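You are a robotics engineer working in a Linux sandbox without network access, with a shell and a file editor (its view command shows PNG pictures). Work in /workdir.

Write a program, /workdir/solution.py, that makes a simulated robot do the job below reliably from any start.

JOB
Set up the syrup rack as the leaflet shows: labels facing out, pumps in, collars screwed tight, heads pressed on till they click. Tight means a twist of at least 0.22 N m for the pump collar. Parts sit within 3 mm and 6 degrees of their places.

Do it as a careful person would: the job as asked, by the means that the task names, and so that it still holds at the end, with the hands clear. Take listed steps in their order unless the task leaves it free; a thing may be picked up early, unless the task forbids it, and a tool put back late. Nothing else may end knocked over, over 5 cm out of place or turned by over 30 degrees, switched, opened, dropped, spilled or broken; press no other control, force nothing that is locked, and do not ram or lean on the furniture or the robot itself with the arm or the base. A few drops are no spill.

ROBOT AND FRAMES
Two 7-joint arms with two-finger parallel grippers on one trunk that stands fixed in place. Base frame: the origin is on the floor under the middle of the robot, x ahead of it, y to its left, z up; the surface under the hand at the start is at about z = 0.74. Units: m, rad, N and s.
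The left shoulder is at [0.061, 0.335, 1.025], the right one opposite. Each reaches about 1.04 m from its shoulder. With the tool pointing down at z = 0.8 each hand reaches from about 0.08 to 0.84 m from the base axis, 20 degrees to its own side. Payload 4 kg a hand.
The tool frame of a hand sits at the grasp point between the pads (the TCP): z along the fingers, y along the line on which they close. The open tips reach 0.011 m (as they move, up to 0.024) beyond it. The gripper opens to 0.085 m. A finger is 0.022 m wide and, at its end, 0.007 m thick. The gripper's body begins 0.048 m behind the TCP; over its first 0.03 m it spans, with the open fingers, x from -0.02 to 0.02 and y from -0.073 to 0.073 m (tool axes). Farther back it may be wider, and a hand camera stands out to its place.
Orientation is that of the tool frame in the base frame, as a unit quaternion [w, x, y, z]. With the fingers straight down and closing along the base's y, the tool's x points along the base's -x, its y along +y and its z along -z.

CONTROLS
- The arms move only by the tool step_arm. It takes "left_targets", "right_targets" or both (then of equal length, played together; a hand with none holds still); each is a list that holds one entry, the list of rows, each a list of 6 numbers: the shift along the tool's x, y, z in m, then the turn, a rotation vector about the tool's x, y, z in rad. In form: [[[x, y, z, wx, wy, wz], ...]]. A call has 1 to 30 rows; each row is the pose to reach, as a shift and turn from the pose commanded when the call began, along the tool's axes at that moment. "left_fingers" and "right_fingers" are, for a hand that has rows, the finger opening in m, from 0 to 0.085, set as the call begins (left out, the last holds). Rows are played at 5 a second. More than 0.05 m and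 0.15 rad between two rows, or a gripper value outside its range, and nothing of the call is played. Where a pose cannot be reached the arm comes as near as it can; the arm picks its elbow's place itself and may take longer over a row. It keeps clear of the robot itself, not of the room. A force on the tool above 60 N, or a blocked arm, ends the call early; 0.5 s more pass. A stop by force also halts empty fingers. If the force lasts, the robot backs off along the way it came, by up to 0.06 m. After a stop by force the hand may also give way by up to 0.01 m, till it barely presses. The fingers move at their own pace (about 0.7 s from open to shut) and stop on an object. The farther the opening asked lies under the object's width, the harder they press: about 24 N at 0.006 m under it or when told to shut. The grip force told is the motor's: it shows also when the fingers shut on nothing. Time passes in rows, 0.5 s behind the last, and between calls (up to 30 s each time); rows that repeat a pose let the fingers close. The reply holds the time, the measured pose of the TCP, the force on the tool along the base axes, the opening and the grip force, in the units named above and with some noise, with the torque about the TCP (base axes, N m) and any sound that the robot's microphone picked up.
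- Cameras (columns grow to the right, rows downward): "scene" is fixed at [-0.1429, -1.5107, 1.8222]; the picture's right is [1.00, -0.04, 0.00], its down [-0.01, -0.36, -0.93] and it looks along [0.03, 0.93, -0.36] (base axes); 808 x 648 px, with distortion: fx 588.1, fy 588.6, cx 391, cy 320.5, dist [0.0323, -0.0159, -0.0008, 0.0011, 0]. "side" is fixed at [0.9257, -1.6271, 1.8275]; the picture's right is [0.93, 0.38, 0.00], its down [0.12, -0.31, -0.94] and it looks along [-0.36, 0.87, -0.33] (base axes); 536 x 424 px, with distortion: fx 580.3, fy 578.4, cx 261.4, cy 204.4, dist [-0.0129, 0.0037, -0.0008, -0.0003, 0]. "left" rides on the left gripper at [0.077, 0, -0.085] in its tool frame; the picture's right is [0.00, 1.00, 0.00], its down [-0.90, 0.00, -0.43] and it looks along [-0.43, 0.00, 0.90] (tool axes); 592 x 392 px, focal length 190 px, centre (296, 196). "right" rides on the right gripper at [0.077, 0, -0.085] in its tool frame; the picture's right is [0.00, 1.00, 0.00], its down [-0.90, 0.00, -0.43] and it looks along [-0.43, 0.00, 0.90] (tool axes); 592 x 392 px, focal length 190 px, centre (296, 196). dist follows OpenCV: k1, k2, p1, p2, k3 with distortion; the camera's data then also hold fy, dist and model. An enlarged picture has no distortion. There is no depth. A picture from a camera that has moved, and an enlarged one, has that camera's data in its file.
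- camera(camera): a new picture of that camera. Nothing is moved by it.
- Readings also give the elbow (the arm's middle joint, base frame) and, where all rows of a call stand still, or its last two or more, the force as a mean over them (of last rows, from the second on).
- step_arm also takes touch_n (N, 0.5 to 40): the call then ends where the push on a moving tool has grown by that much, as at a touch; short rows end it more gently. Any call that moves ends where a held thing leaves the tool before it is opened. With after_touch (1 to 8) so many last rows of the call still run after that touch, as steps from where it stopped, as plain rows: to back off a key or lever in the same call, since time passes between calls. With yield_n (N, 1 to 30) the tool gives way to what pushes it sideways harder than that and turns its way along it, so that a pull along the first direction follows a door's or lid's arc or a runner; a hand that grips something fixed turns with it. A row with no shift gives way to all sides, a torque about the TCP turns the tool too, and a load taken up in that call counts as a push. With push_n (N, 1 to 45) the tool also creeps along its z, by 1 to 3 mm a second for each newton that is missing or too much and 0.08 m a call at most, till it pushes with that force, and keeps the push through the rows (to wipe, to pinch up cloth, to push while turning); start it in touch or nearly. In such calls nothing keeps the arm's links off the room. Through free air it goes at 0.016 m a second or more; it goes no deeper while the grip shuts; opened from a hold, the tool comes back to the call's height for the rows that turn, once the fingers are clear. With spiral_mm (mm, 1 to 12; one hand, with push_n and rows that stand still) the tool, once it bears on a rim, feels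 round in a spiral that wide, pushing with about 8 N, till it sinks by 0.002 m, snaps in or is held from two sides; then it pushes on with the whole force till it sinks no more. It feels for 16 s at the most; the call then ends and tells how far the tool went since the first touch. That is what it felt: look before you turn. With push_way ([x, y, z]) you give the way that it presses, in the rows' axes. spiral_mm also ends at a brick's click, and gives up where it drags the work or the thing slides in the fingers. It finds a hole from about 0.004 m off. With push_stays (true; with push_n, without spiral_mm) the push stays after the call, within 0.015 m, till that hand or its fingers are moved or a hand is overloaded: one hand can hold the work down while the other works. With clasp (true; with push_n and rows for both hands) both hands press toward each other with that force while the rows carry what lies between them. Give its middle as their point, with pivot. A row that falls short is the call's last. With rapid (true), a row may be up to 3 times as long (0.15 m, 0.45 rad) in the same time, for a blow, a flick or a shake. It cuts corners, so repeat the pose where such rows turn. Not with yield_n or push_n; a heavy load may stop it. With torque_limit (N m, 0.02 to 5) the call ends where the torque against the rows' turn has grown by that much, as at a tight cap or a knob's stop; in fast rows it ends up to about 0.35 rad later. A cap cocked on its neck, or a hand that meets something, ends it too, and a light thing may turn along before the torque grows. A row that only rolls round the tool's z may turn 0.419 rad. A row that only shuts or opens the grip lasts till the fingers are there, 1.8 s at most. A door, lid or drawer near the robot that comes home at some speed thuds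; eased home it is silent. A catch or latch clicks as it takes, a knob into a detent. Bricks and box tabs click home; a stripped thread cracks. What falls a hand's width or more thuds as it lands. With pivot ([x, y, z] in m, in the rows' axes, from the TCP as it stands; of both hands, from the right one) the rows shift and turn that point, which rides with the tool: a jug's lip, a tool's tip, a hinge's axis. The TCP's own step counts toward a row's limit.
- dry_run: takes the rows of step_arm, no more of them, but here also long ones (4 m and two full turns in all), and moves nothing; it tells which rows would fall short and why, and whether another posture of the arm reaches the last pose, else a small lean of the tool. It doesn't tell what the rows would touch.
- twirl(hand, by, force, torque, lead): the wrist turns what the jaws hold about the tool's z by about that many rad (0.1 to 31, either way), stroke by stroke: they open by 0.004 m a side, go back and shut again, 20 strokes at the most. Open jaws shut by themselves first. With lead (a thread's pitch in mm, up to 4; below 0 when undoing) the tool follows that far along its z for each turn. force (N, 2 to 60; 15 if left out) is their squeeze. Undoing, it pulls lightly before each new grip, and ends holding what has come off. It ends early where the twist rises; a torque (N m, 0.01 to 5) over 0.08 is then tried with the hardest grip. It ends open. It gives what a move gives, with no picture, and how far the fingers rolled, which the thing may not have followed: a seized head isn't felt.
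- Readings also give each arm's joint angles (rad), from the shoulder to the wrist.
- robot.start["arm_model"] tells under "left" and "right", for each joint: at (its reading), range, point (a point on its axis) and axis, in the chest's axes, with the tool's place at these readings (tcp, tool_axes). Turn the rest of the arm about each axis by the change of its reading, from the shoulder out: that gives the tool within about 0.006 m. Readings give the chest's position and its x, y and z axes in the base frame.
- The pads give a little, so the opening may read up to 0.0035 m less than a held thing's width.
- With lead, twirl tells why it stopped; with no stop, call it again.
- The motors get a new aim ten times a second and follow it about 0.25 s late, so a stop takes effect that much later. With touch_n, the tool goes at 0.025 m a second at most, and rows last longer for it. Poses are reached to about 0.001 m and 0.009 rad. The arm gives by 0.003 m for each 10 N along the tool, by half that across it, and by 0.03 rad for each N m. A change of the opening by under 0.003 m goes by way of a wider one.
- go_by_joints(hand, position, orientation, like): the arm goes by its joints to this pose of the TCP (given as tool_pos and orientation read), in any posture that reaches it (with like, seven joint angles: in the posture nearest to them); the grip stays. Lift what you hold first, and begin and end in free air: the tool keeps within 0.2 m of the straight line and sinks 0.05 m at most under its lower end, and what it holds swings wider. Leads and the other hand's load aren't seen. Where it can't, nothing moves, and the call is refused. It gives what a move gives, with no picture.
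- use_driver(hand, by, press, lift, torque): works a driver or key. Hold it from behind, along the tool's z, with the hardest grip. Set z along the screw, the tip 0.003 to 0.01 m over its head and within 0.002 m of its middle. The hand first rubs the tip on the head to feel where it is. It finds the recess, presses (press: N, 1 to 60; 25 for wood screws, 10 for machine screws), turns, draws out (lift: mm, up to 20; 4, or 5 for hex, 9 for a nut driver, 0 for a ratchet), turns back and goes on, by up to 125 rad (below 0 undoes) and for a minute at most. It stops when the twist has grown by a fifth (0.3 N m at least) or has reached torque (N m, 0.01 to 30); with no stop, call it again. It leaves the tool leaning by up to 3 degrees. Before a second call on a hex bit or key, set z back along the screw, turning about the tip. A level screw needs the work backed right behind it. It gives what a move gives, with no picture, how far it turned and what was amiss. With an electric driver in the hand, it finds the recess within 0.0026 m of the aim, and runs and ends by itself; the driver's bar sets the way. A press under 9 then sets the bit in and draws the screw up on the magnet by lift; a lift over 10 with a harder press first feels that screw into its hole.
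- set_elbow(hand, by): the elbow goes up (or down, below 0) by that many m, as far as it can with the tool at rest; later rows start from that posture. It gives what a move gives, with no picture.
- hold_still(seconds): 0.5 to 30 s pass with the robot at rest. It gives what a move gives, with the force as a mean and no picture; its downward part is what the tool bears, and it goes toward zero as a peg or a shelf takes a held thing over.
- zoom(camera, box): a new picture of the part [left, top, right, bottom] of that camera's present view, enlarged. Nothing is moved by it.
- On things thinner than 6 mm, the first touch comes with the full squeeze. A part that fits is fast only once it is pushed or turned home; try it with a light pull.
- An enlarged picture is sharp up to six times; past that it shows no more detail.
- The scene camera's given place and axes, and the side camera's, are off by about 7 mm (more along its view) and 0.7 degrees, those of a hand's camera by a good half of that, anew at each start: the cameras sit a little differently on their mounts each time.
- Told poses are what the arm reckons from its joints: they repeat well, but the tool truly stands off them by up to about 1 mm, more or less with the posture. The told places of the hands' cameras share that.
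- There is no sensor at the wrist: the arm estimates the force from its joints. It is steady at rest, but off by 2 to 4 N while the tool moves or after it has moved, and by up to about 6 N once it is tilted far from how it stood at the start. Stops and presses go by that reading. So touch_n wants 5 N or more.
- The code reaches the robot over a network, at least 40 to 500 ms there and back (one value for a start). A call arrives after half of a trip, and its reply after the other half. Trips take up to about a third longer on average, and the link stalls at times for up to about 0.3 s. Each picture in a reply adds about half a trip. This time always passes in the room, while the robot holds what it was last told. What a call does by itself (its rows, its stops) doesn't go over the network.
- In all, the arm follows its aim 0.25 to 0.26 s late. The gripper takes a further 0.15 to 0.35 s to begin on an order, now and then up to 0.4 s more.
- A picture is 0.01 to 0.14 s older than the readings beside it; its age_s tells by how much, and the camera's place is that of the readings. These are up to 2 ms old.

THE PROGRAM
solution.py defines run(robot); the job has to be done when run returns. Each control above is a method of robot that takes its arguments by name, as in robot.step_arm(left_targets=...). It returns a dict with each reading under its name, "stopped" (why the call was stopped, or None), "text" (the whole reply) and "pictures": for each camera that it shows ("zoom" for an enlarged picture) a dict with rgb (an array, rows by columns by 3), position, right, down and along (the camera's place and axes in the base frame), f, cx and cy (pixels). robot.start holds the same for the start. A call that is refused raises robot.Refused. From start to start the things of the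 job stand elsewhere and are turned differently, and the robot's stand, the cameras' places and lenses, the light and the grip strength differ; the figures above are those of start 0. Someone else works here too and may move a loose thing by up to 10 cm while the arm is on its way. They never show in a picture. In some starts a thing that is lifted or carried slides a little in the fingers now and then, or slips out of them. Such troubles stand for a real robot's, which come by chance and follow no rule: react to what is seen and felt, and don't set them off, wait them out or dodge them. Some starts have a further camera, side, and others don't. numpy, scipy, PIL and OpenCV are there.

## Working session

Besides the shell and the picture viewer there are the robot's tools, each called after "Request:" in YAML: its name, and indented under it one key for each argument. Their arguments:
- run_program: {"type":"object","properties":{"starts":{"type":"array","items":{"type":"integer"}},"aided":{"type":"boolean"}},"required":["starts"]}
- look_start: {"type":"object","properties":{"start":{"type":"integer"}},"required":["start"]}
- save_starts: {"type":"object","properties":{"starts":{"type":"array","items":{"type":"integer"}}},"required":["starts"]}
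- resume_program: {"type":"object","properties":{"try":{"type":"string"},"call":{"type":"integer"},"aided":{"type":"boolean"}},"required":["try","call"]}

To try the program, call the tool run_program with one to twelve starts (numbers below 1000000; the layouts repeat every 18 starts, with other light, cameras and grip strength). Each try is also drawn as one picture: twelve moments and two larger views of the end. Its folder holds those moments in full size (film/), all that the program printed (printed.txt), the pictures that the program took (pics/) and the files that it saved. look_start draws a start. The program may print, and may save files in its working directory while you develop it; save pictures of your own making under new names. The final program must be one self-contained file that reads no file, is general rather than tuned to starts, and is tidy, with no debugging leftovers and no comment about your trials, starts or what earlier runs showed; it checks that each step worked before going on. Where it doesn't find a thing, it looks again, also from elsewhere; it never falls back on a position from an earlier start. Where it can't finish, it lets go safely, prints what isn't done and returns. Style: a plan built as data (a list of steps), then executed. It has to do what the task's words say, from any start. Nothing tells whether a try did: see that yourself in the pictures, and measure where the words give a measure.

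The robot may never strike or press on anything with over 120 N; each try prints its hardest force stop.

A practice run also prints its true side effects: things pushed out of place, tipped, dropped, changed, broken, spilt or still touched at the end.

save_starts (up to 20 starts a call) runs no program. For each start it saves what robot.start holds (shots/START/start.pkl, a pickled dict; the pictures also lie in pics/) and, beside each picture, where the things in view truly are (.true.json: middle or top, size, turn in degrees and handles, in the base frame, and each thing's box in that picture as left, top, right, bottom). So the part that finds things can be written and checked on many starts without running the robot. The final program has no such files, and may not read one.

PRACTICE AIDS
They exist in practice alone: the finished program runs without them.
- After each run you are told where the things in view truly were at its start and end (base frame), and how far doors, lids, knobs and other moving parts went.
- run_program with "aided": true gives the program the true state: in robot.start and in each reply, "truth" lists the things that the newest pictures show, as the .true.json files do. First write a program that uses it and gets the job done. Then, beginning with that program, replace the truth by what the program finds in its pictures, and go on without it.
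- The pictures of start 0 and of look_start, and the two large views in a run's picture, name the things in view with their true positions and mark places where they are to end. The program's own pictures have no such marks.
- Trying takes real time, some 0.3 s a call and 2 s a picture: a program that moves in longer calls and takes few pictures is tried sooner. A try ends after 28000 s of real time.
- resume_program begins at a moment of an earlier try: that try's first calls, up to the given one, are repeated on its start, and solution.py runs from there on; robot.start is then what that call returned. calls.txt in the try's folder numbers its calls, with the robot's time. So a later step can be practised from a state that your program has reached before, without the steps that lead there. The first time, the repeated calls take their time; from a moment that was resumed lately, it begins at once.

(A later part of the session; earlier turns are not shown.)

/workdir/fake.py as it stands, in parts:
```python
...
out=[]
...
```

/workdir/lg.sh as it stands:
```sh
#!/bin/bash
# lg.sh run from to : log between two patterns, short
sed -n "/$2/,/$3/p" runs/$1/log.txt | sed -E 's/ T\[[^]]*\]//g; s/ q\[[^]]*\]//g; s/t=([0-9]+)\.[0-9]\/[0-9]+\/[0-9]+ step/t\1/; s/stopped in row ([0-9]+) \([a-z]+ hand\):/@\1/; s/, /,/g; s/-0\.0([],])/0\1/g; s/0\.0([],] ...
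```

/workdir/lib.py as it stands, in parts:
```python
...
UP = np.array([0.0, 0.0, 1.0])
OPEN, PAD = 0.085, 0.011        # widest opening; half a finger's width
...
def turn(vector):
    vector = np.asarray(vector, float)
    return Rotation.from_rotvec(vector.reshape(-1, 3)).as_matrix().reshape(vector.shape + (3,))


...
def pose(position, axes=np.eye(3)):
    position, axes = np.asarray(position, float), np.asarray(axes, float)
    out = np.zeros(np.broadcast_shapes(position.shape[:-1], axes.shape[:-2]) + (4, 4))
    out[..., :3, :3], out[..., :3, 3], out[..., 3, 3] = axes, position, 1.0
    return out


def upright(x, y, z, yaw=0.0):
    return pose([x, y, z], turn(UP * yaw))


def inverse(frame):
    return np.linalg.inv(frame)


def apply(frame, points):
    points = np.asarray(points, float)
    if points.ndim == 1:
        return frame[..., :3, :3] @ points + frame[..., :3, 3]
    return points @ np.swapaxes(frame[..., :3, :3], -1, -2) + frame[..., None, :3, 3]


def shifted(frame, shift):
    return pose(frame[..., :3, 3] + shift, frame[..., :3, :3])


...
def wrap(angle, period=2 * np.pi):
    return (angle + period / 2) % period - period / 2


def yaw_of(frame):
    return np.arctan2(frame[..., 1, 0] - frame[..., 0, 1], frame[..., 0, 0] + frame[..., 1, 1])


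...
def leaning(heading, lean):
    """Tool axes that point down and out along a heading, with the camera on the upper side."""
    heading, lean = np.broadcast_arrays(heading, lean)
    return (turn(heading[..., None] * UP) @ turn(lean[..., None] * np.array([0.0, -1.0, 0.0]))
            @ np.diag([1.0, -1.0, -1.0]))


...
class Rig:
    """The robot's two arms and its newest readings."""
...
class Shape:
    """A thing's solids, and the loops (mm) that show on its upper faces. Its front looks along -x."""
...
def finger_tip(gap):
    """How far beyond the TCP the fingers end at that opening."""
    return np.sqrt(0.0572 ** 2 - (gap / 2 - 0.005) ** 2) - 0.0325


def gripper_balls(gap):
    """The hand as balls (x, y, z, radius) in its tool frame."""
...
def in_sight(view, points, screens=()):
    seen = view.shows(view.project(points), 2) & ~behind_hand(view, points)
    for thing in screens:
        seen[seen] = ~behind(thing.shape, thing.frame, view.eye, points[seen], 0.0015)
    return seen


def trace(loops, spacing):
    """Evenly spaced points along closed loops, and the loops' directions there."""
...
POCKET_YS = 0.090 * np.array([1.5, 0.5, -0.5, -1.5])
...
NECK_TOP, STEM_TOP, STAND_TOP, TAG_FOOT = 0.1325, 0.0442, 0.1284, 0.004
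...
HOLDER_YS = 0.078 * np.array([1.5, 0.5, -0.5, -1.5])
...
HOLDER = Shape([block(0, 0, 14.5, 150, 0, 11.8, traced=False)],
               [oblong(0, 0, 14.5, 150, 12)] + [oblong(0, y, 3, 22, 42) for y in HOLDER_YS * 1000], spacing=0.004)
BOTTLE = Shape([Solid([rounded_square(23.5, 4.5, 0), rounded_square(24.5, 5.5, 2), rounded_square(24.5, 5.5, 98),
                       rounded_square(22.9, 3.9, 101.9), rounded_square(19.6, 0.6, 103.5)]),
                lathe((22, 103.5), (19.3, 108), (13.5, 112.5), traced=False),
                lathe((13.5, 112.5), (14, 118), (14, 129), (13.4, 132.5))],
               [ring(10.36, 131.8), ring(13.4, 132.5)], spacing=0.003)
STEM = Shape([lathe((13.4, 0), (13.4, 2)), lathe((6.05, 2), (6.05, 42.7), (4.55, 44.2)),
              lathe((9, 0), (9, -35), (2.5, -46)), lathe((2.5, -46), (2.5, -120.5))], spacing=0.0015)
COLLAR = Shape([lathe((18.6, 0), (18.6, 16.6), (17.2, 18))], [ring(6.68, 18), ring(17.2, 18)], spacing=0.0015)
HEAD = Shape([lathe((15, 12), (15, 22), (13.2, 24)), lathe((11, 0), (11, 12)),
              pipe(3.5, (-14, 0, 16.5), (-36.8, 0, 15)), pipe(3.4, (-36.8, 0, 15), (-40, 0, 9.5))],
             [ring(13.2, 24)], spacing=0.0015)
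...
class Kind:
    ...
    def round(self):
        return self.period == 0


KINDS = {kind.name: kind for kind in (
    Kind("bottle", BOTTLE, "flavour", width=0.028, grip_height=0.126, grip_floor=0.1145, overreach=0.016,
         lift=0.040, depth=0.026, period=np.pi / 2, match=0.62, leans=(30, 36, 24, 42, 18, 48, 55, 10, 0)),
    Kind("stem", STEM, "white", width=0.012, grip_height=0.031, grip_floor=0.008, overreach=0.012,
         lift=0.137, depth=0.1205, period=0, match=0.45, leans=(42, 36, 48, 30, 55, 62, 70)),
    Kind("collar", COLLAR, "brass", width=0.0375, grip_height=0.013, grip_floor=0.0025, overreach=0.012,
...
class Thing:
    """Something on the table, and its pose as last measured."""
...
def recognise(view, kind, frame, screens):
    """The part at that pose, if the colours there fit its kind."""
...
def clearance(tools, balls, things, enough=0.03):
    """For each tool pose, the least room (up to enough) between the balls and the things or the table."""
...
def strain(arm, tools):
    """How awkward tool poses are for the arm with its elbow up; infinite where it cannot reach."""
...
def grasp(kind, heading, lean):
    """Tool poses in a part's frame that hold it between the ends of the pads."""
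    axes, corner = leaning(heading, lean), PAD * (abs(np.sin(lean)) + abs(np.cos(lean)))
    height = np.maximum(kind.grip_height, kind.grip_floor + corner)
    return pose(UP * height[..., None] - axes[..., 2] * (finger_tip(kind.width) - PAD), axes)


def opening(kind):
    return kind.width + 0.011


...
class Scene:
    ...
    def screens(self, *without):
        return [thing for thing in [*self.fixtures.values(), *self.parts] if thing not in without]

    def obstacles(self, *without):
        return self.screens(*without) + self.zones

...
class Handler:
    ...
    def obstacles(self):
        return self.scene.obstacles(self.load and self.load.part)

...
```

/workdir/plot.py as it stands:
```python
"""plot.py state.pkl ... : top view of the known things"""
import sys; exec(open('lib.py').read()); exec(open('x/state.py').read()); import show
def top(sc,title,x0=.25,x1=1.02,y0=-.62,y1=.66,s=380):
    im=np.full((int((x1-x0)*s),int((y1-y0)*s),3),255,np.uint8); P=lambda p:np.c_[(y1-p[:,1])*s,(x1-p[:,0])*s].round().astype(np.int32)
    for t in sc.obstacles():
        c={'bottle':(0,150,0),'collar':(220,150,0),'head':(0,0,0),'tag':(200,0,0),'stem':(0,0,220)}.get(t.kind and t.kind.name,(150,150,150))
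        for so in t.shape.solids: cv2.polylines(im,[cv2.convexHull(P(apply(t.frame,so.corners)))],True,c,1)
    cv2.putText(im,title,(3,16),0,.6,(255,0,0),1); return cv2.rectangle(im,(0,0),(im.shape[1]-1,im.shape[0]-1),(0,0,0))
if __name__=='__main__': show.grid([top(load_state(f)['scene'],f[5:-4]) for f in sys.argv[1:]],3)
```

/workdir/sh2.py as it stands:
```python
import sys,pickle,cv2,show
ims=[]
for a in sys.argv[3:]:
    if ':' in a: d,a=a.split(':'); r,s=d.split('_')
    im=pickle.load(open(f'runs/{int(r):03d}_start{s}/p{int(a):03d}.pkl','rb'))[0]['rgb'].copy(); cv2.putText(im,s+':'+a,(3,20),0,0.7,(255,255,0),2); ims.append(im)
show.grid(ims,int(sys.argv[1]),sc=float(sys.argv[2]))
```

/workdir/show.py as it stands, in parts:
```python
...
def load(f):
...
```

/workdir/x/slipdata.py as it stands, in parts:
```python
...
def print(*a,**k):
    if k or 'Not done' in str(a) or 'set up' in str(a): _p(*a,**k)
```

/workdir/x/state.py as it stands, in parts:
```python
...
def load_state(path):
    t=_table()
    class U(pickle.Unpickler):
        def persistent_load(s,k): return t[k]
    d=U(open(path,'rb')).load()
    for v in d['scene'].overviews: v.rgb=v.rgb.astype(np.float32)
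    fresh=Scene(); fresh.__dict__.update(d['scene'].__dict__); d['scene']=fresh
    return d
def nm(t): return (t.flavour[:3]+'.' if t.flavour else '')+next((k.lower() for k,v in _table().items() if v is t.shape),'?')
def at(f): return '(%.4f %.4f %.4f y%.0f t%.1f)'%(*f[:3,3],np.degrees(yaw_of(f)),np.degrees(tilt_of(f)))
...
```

View /workdir/v/a.png

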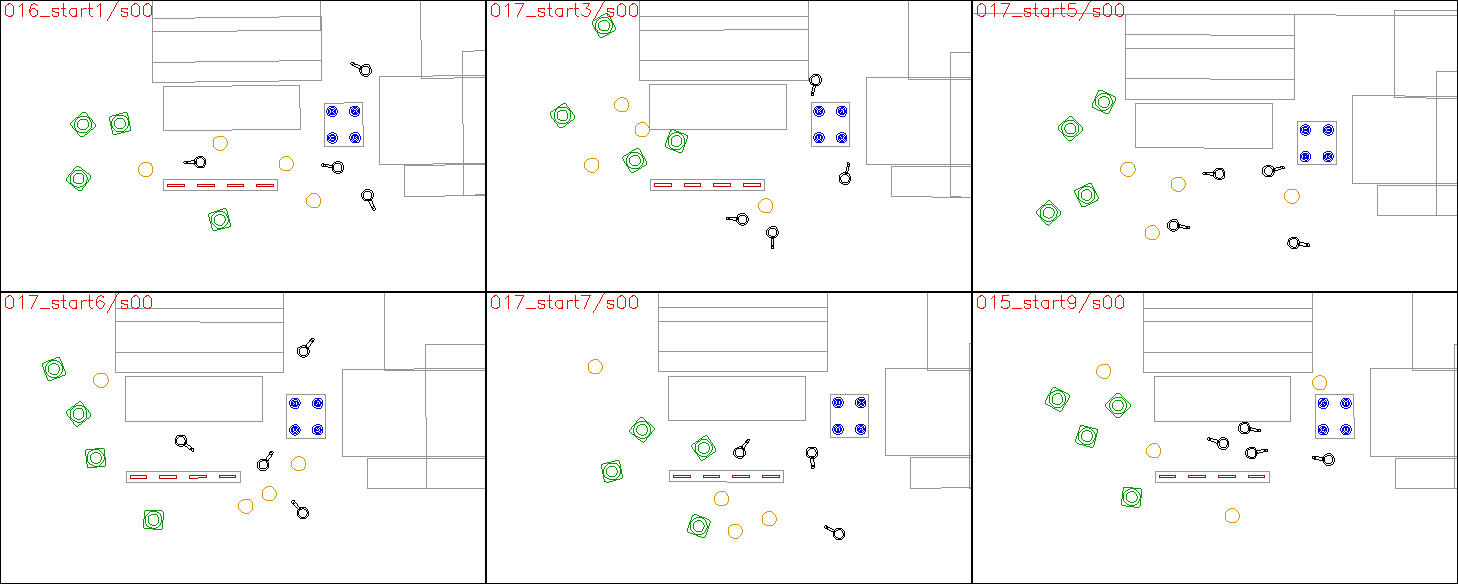

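```bash
cd /workdir && ./lg.sh 017_start7 "STEP 15" "STEP 16" 120 | head -14; python3 fake.py -v runs/017_start5/s00.pkl | tail -12; cat > box.py <<'E'
import sys; exec(open('lib.py').read()); exec(open('x/state.py').read())
class R: start=pickle.load(open('shots/0/start.pkl','rb'))
rig=Rig(R)
def best(sc,part,things,label):
    kind=part.kind; out=[]
    H,L,S=[g.ravel() for g in np.meshgrid(np.radians(np.arange(-180,180,5)),np.radians(np.arange(-66,76,6)),np.radians([0,-12,12,-24,24]))]
    for arm in rig.arms:
        holds=grasp(kind,H,L); T=part.frame@holds
        g=apply(inverse(holds),UP*kind.grip_height); T=T@pose(g)@pose([0,0,0],turn(S[:,None]*[1,0,0]))@pose(-g)
        ok=np.isfinite(np.maximum(strain(arm,T),strain(arm,shifted(T,UP*.055))))
        if not ok.any(): continue
        b=gripper_balls(opening(kind)); room=np.full(len(T),-1.); room[ok]=clearance(T[ok],b,things,.03)
        if kind.shape is HEAD: room[ok]=np.minimum(room[ok],.02*(clearance(T[ok],gripper_balls(.03),[Thing(Shape(HEAD.solids[2:]),part.frame)])>.0015)*50-.9)
        for name,m in(('plain',(S==0)&(L>=0)&(L<.9)),('any lean',S==0),('side',S!=0)):
            i=np.argmax(np.where(m,room,-2)); t=T[i]
            if room[i]>-.02: out.append('%s %s %.1fmm h%.0f l%.0f s%.0f'%(arm.name[0],name,room[i]*1e3,np.degrees(wrap(H[i]+yaw_of(part.frame))),np.degrees(L[i]),np.degrees(S[i])))
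    print('  ',label,'; '.join(out))
if __name__=='__main__':
  for f in sys.argv[1:]:
    sc=load_state(f)['scene']; st=sc.fixtures['stand']
    for p in sc.parts:
        rel=p.position-st.position
        if p.kind.name in('head','collar') and rel[0]>0.03 and abs(rel[1])<.15:
            print(f,nm(p),at(p.frame),(rel*1e3).round())
            best(sc,p,sc.obstacles(p),'start')
            th=[t for t in sc.obstacles(p) if t.shape is not STEM]; best(sc,p,th,'nostems')
            rk=sc.fixtures['rack'].frame
            best(sc,p,th+[Thing(s,rk@pose([0,y,z])) for y in POCKET_YS for s,z in((BOTTLE,.006),(STEM,.1385))],'late')
E
python3 box.py runs/016_start1/s00.pkl runs/017_start{3,6}/s00.pkl runs/015_start9/s00.pkl
```

```text
    STEP 15 head of the mint syrup call 697
    LEG head r cost 2.5 lean 30 take 125 put -20 
698 t1164 L=18 | [0.3623,0.5704,1.0967] F[0.3,-0.5,1.7] g0.0445/0.1
699 t1169 R=22 Rfingers=0.044 | [0.602,-0.01,0.8048] F[-0.8,-1.5,-1.1] g0.0445/0.2
    remeasure True head 0.97 [-0.7,-1.0,0,0,0,1.6]
701 t1171 touch_n=12 R=3 | [0.6024,-0.0135,0.7697] F[-0.3,-0.7,-0.4] g0.0445/0.0
702 t1173 R=1 Rfingers=0.0 | [0.6022,-0.0134,0.7699] F[-0.3,-1.6,0.5] g0.03/34.3
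703 t1175 R=3 | [0.6019,-0.0133,0.7997] F[-0.5,-0.9,-1.5] g0.03/33.6
    measure_load True head 0.95 [-1.3,1.0,-1.0,0.8,0.8,-0.2]
705 t1182 R=30 | [0.7217,-0.1218,0.9622] F[0.9,0.2,2.0] g0.03/33.5
    measure_load True head 0.94 [-0.1,0,-0.5,0,0.3,0]
    remeasure True stem 1.00 [-1.9,0.5,0,0,0,0]
708 t1184 R=3 | [0.7499,-0.1326,0.9586] F[0.9,-1.4,2.6] g0.03/34.2
709 t1185 touch_n=8 R=3 | [0.7507,-0.1322,0.9496] F[0,-1.6,7.7] g0.03/33.7
   stem l cost 0.8 lean 42 take -50 put -50  
   collar l cost 4.7 lean 32 take -20 put -20  
   collar l cost 5.0 lean 32 take -60 put -30  
   collar r cost 4.7 lean 32 take 80 put 60  
   collar r cost 4.7 lean 27 take 80 put 50  
   head r cost 1.5 lean 36 take 102 put 20  
   head r cost 1.9 lean 30 take 102 put 20  
   head r cost 2.1 lean 30 take -72 put 20  
   head r cost 3.1 lean 13 take 84 put -20  
   Jl x5
   SETBACK no free way for the left hand x4
   Not done: tag of the caramel syrup, tag of the banana syrup, tag of the cherry syrup, tag of the mint syrup 
runs/016_start1/s00.pkl head (0.8360 -0.3009 0.7400 y-116 t0.0) [143. -58.  -0.]
   start r plain -14.7mm h29 l18 s0; r any lean -14.7mm h29 l18 s0; r side 9.5mm h44 l6 s-12
   nostems r plain -14.7mm h29 l18 s0; r any lean -14.7mm h29 l18 s0; r side 9.5mm h44 l6 s-12
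   late r plain -14.7mm h29 l18 s0; r any lean -14.7mm h29 l18 s0; r side 9.5mm h44 l6 s-12
runs/017_start3/s00.pkl head (0.8107 -0.2062 0.7400 y-12 t0.0) [117.  39.  -0.]
   start l side -11.6mm h-32 l48 s-24; r plain -1.5mm h28 l12 s0; r any lean -1.5mm h28 l12 s0; r side 3.2mm h18 l12 s12
   nostems l side -11.6mm h-32 l48 s-24; r plain -1.5mm h28 l12 s0; r any lean -1.5mm h28 l12 s0; r side 3.2mm h18 l12 s12
   late l side -12.7mm h8 l36 s-24; r plain -1.5mm h28 l12 s0; r any lean -1.5mm h28 l12 s0; r side 3.2mm h18 l12 s12
runs/017_start6/s00.pkl head (0.8650 -0.1372 0.7400 y142 t0.0) [172.   8.  -0.]
   start l plain -13.1mm h-38 l48 s0; l any lean -12.8mm h-38 l54 s0; l side -12.7mm h-73 l42 s24; r plain -5.7mm h-3 l24 s0; r any lean -5.7mm h-3 l24 s0; r side 5.5mm h107 l18 s-24
   nostems l plain -13.1mm h-38 l48 s0; l any lean -12.8mm h-38 l54 s0; l side -12.7mm h-73 l42 s24; r plain -4.2mm h-3 l30 s0; r any lean -4.2mm h-3 l30 s0; r side 5.6mm h-8 l24 s12
   late l plain -13.1mm h-38 l48 s0; l any lean -12.8mm h-38 l54 s0; l side -12.7mm h-73 l42 s24; r plain -4.2mm h-3 l30 s0; r any lean -4.2mm h-3 l30 s0; r side 5.6mm h-8 l24 s12
runs/015_start9/s00.pkl collar (0.7827 -0.2537 0.7400 y-0 t0.0) [89. 39. -0.]
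   start l plain -19.7mm h-60 l48 s0; l any lean -11.0mm h-70 l66 s0; l side -9.7mm h-40 l60 s-24; r plain -12.1mm h-70 l48 s0; r any lean -10.7mm h-70 l54 s0; r side 0.6mm h45 l-12 s-24
   nostems l plain -19.7mm h-60 l48 s0; l any lean -11.0mm h-70 l66 s0; l side -9.7mm h-40 l60 s-24; r plain -12.1mm h-70 l48 s0; r any lean -10.7mm h-70 l54 s0; r side 0.6mm h45 l-12 s-24
   late l side -18.6mm h-80 l54 s24; r plain -12.9mm h65 l6 s0; r any lean -12.9mm h65 l6 s0; r side -5.5mm h5 l12 s-24
```

```bash
cd /workdir && cat > box2.py <<'E'
import sys; exec(open('box.py').read().split("def best")[0])
rng=np.random.default_rng(0)
def holds(kind,X,gap):
    H,L,S,U,V=X.T; corner=PAD*(abs(np.sin(L))+abs(np.cos(L)))
    low=-np.sign(L)*PAD*np.cos(L)+PAD*np.sin(L)
    h=.002+((gap/2+.007)*abs(np.sin(S))-V*np.sin(S))+corner*np.cos(S)
    B=pose(UP*h[:,None],turn(H[:,None]*UP)@turn(S[:,None]*[1,0,0]))
    T=B@pose(np.c_[U,V,0*U],leaning(0*L,L))@pose([0,0,-(finger_tip(kind.width)-PAD)])
    # how far the upper pad covers the rim
    top=.0166 if kind.shape is COLLAR else .022
    rim=np.c_[-np.sin(H),np.cos(H),0*H]*(np.where(S>0,1,-1)*kind.width/2)[:,None]+UP*top
    q=(inverse(T)@np.c_[rim,np.ones(len(H))][...,None])[...,0]
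    return T,np.minimum(PAD-abs(q[:,0]),finger_tip(kind.width)-q[:,2])
def score(arm,part,things,X,vmax):
    kind=part.kind; gap=kind.width+.009+2*vmax; Hh,cover=holds(kind,X,gap); T=part.frame@Hh
    ok=np.isfinite(np.maximum(strain(arm,T),strain(arm,shifted(T,UP*.03))))&(cover>.0035)
    room=np.full(len(T),-1.)
    if ok.any():
        room[ok]=clearance(T[ok],gripper_balls(gap),things,.03)
        if kind.shape is HEAD: room[ok]-=clearance(T[ok],gripper_balls(.03),[Thing(Shape(HEAD.solids[2:]),part.frame)])<.0015
    return room
for f in sys.argv[1:]:
    sc=load_state(f)['scene']; st=sc.fixtures['stand']; arm=rig.arms[1]
    for p in sc.parts:
        rel=p.position-st.position
        if p.kind.name in('head','collar') and rel[0]>0.03 and abs(rel[1])<.15:
            print(f,nm(p))
            for name,hi in(('u',[3.2,1.1,1e-6,.008,0]),('side',[3.2,1.1,.5,0,0]),('side u',[3.2,1.1,.5,.008,0]),('side u v',[3.2,1.1,.5,.008,.018])):
                hi=np.array(hi); X=rng.uniform(-hi,hi,(30000,5))
                for it in range(8):
                    r=score(arm,p,sc.obstacles(p),X,hi[4]); o=np.argsort(-r)[:40]; b=X[o[0]]
                    X=np.clip(np.r_[X[o],np.repeat(X[o],40,0)+rng.normal(size=(1600,5))*np.minimum(hi,.6)*.25*.7**it],-hi,hi)
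                print('   ',name,'%.1f'%(r.max()*1e3),np.degrees(b[:3]+[yaw_of(p.frame),0,0]).round(),(b[3:]*1e3).round())
E
python3 box2.py runs/016_start1/s00.pkl runs/017_start{3,6}/s00.pkl runs/015_start9/s00.pkl
```

```text
runs/016_start1/s00.pkl head
    u -4.3 [12. 11. -0.] [-4.  0.]
    side 13.3 [ 41.   5. -12.] [0. 0.]
    side u 13.9 [ 36.  10. -13.] [5. 0.]
    side u v 18.9 [ 45.   0. -21.] [  1. -18.]
runs/017_start3/s00.pkl head
    u 7.0 [49. 13.  0.] [8. 0.]
    side 7.2 [17. 13. 20.] [0. 0.]
    side u 8.7 [31. 18. 17.] [5. 0.]
    side u v 13.7 [26. 16. 12.] [  5. -17.]
runs/017_start6/s00.pkl head
    u 5.8 [13. 24. -0.] [-6.  0.]
    side 14.9 [ 87.  24. -17.] [0. 0.]
    side u 15.5 [15. 23. 10.] [-8.  0.]
    side u v 22.5 [ 76.  24. -14.] [ 1. -6.]
runs/015_start9/s00.pkl collar
    u -7.9 [17.  4.  0.] [8. 0.]
    side -7.8 [-85.  41.  11.] [0. 0.]
    side u -6.3 [-5.  2. 13.] [7. 0.]
    side u v -0.7 [46.  4. -4.] [  7. -18.]
```

```bash
cd /workdir
sed -n '1,/SCENE/p' runs/017_start5/log.txt | grep -B1 "holder\|SETBACK" | grep -v "^--" | cut -c1-110 | paste - - | head -30; python3 sh2.py 2 1 17_5:5 13 2>&1 | tail -1; grep camera runs/017_start5/log.txt | head -14 | tr '\n' ' '
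```

```text
31 zoom left 3.8	    find_fixture None holder 0.61 [-1.6, 1.6, -0.0, -0.0, -0.0, 0.1] holder 0.56 [-1.7, -3.2, -0.0, -0.0, -0.0
43 zoom right 3.7	    find_fixture None holder 0.55 [-1.8, -0.4, -0.0, 0.0, -0.0, -0.2] holder 0.58 [-1.2, -1.8, -0.0, 0.0, -0.0
49 zoom right 3.7	    find_fixture None holder 0.92 [-0.6, 0.5, -0.0, -0.0, -0.0, -0.1]
53 zoom left 3.7	    find_fixture None holder 0.98 [-3.6, 0.1, -0.0, 0.0, 0.0, -0.1]
59 t=75.0/175/11 go_b hand=left position=[0.36, 0.57, 1.1] orientation=[-0.037, 0.958, 0.2446, 0.1448] like=[0	    SETBACK no free way for the left hand
3 camera left 1.0 4 camera right 1.0 5 camera right 1.0 14 camera left 1.0 25 camera left 1.0 28 camera left 1.0 40 camera right 1.0 46 camera right 1.0 48 camera right 1.0 52 camera left 1.0 56 camera left 1.0 58 camera left 1.0 61 camera right 1.0 64 camera left 1.0 
```

```bash
cd /workdir && python3 sh2.py 3 0.7 17_5:48 49 53; cat > t.py <<'E'
exec(open('lib.py').read()); exec(open('x/state.py').read()); import show
sc=load_state('runs/017_start5/s00.pkl')['scene']; h=load_state('runs/017_start5/s18.pkl')['scene'].fixtures['holder']
for n in (49,53):
    v=show.load(f'runs/017_start5/p0{n}.pkl')
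    print(in_sight(v, apply(h.frame, trace(HOLDER.loops, 0.01)[0]), sc.screens()).mean(),[(lambda t:t and t.flavour)(recognise(v, KINDS["tag"], h.frame @ upright(0, y, TAG_FOOT), sc.screens())) for y in HOLDER_YS])
print(sc.fixtures['rack'].position)
E
python3 t.py; sed -n '/^57 /,/^60 /p' runs/017_start5/log.txt | cut -c1-220
```

```text
1.0 ['banana', 'mint', 'caramel', 'cherry']
0.9029126213592233 ['banana', 'banana', 'caramel', 'caramel']
[0.70809035 0.05000996 0.74000001]
57 t=72.3/170/11 step L=9 Lfingers=0.085 | [0.5069,0.5096,1.0798] F[0.2,-0.2,0.0] T[-0.03,0.05,-0.14] g0.0851/0.1 q[-0.4,0.1,0.0,1.8,-0.1,0.8,0.2]
58 camera left 1.0
    find_fixture None
59 t=75.0/175/11 go_b hand=left position=[0.36, 0.57, 1.1] orientation=[-0.037, 0.958, 0.2446, 0.1448] like=[0.0, 0.0, 0.0, 1.8, 0.0, 0.9, 0.0] | [0.3598,0.5703,1.1007] F[-0.9,1.4,-0.6] T[-0.19,-0.14,-0.17] g0.0851/0.0 q
    SETBACK no free way for the left hand
60 t=78.7/180/11 step R=14 Rfingers=0.085 | [0.8083,-0.2097,1.08] F[1.6,2.7,0.7] T[-0.3,0.23,-0.34] g0.0851/0.0 q[0.2,0.8,-0.0,0.7,0.0,1.2,-0.1]
```

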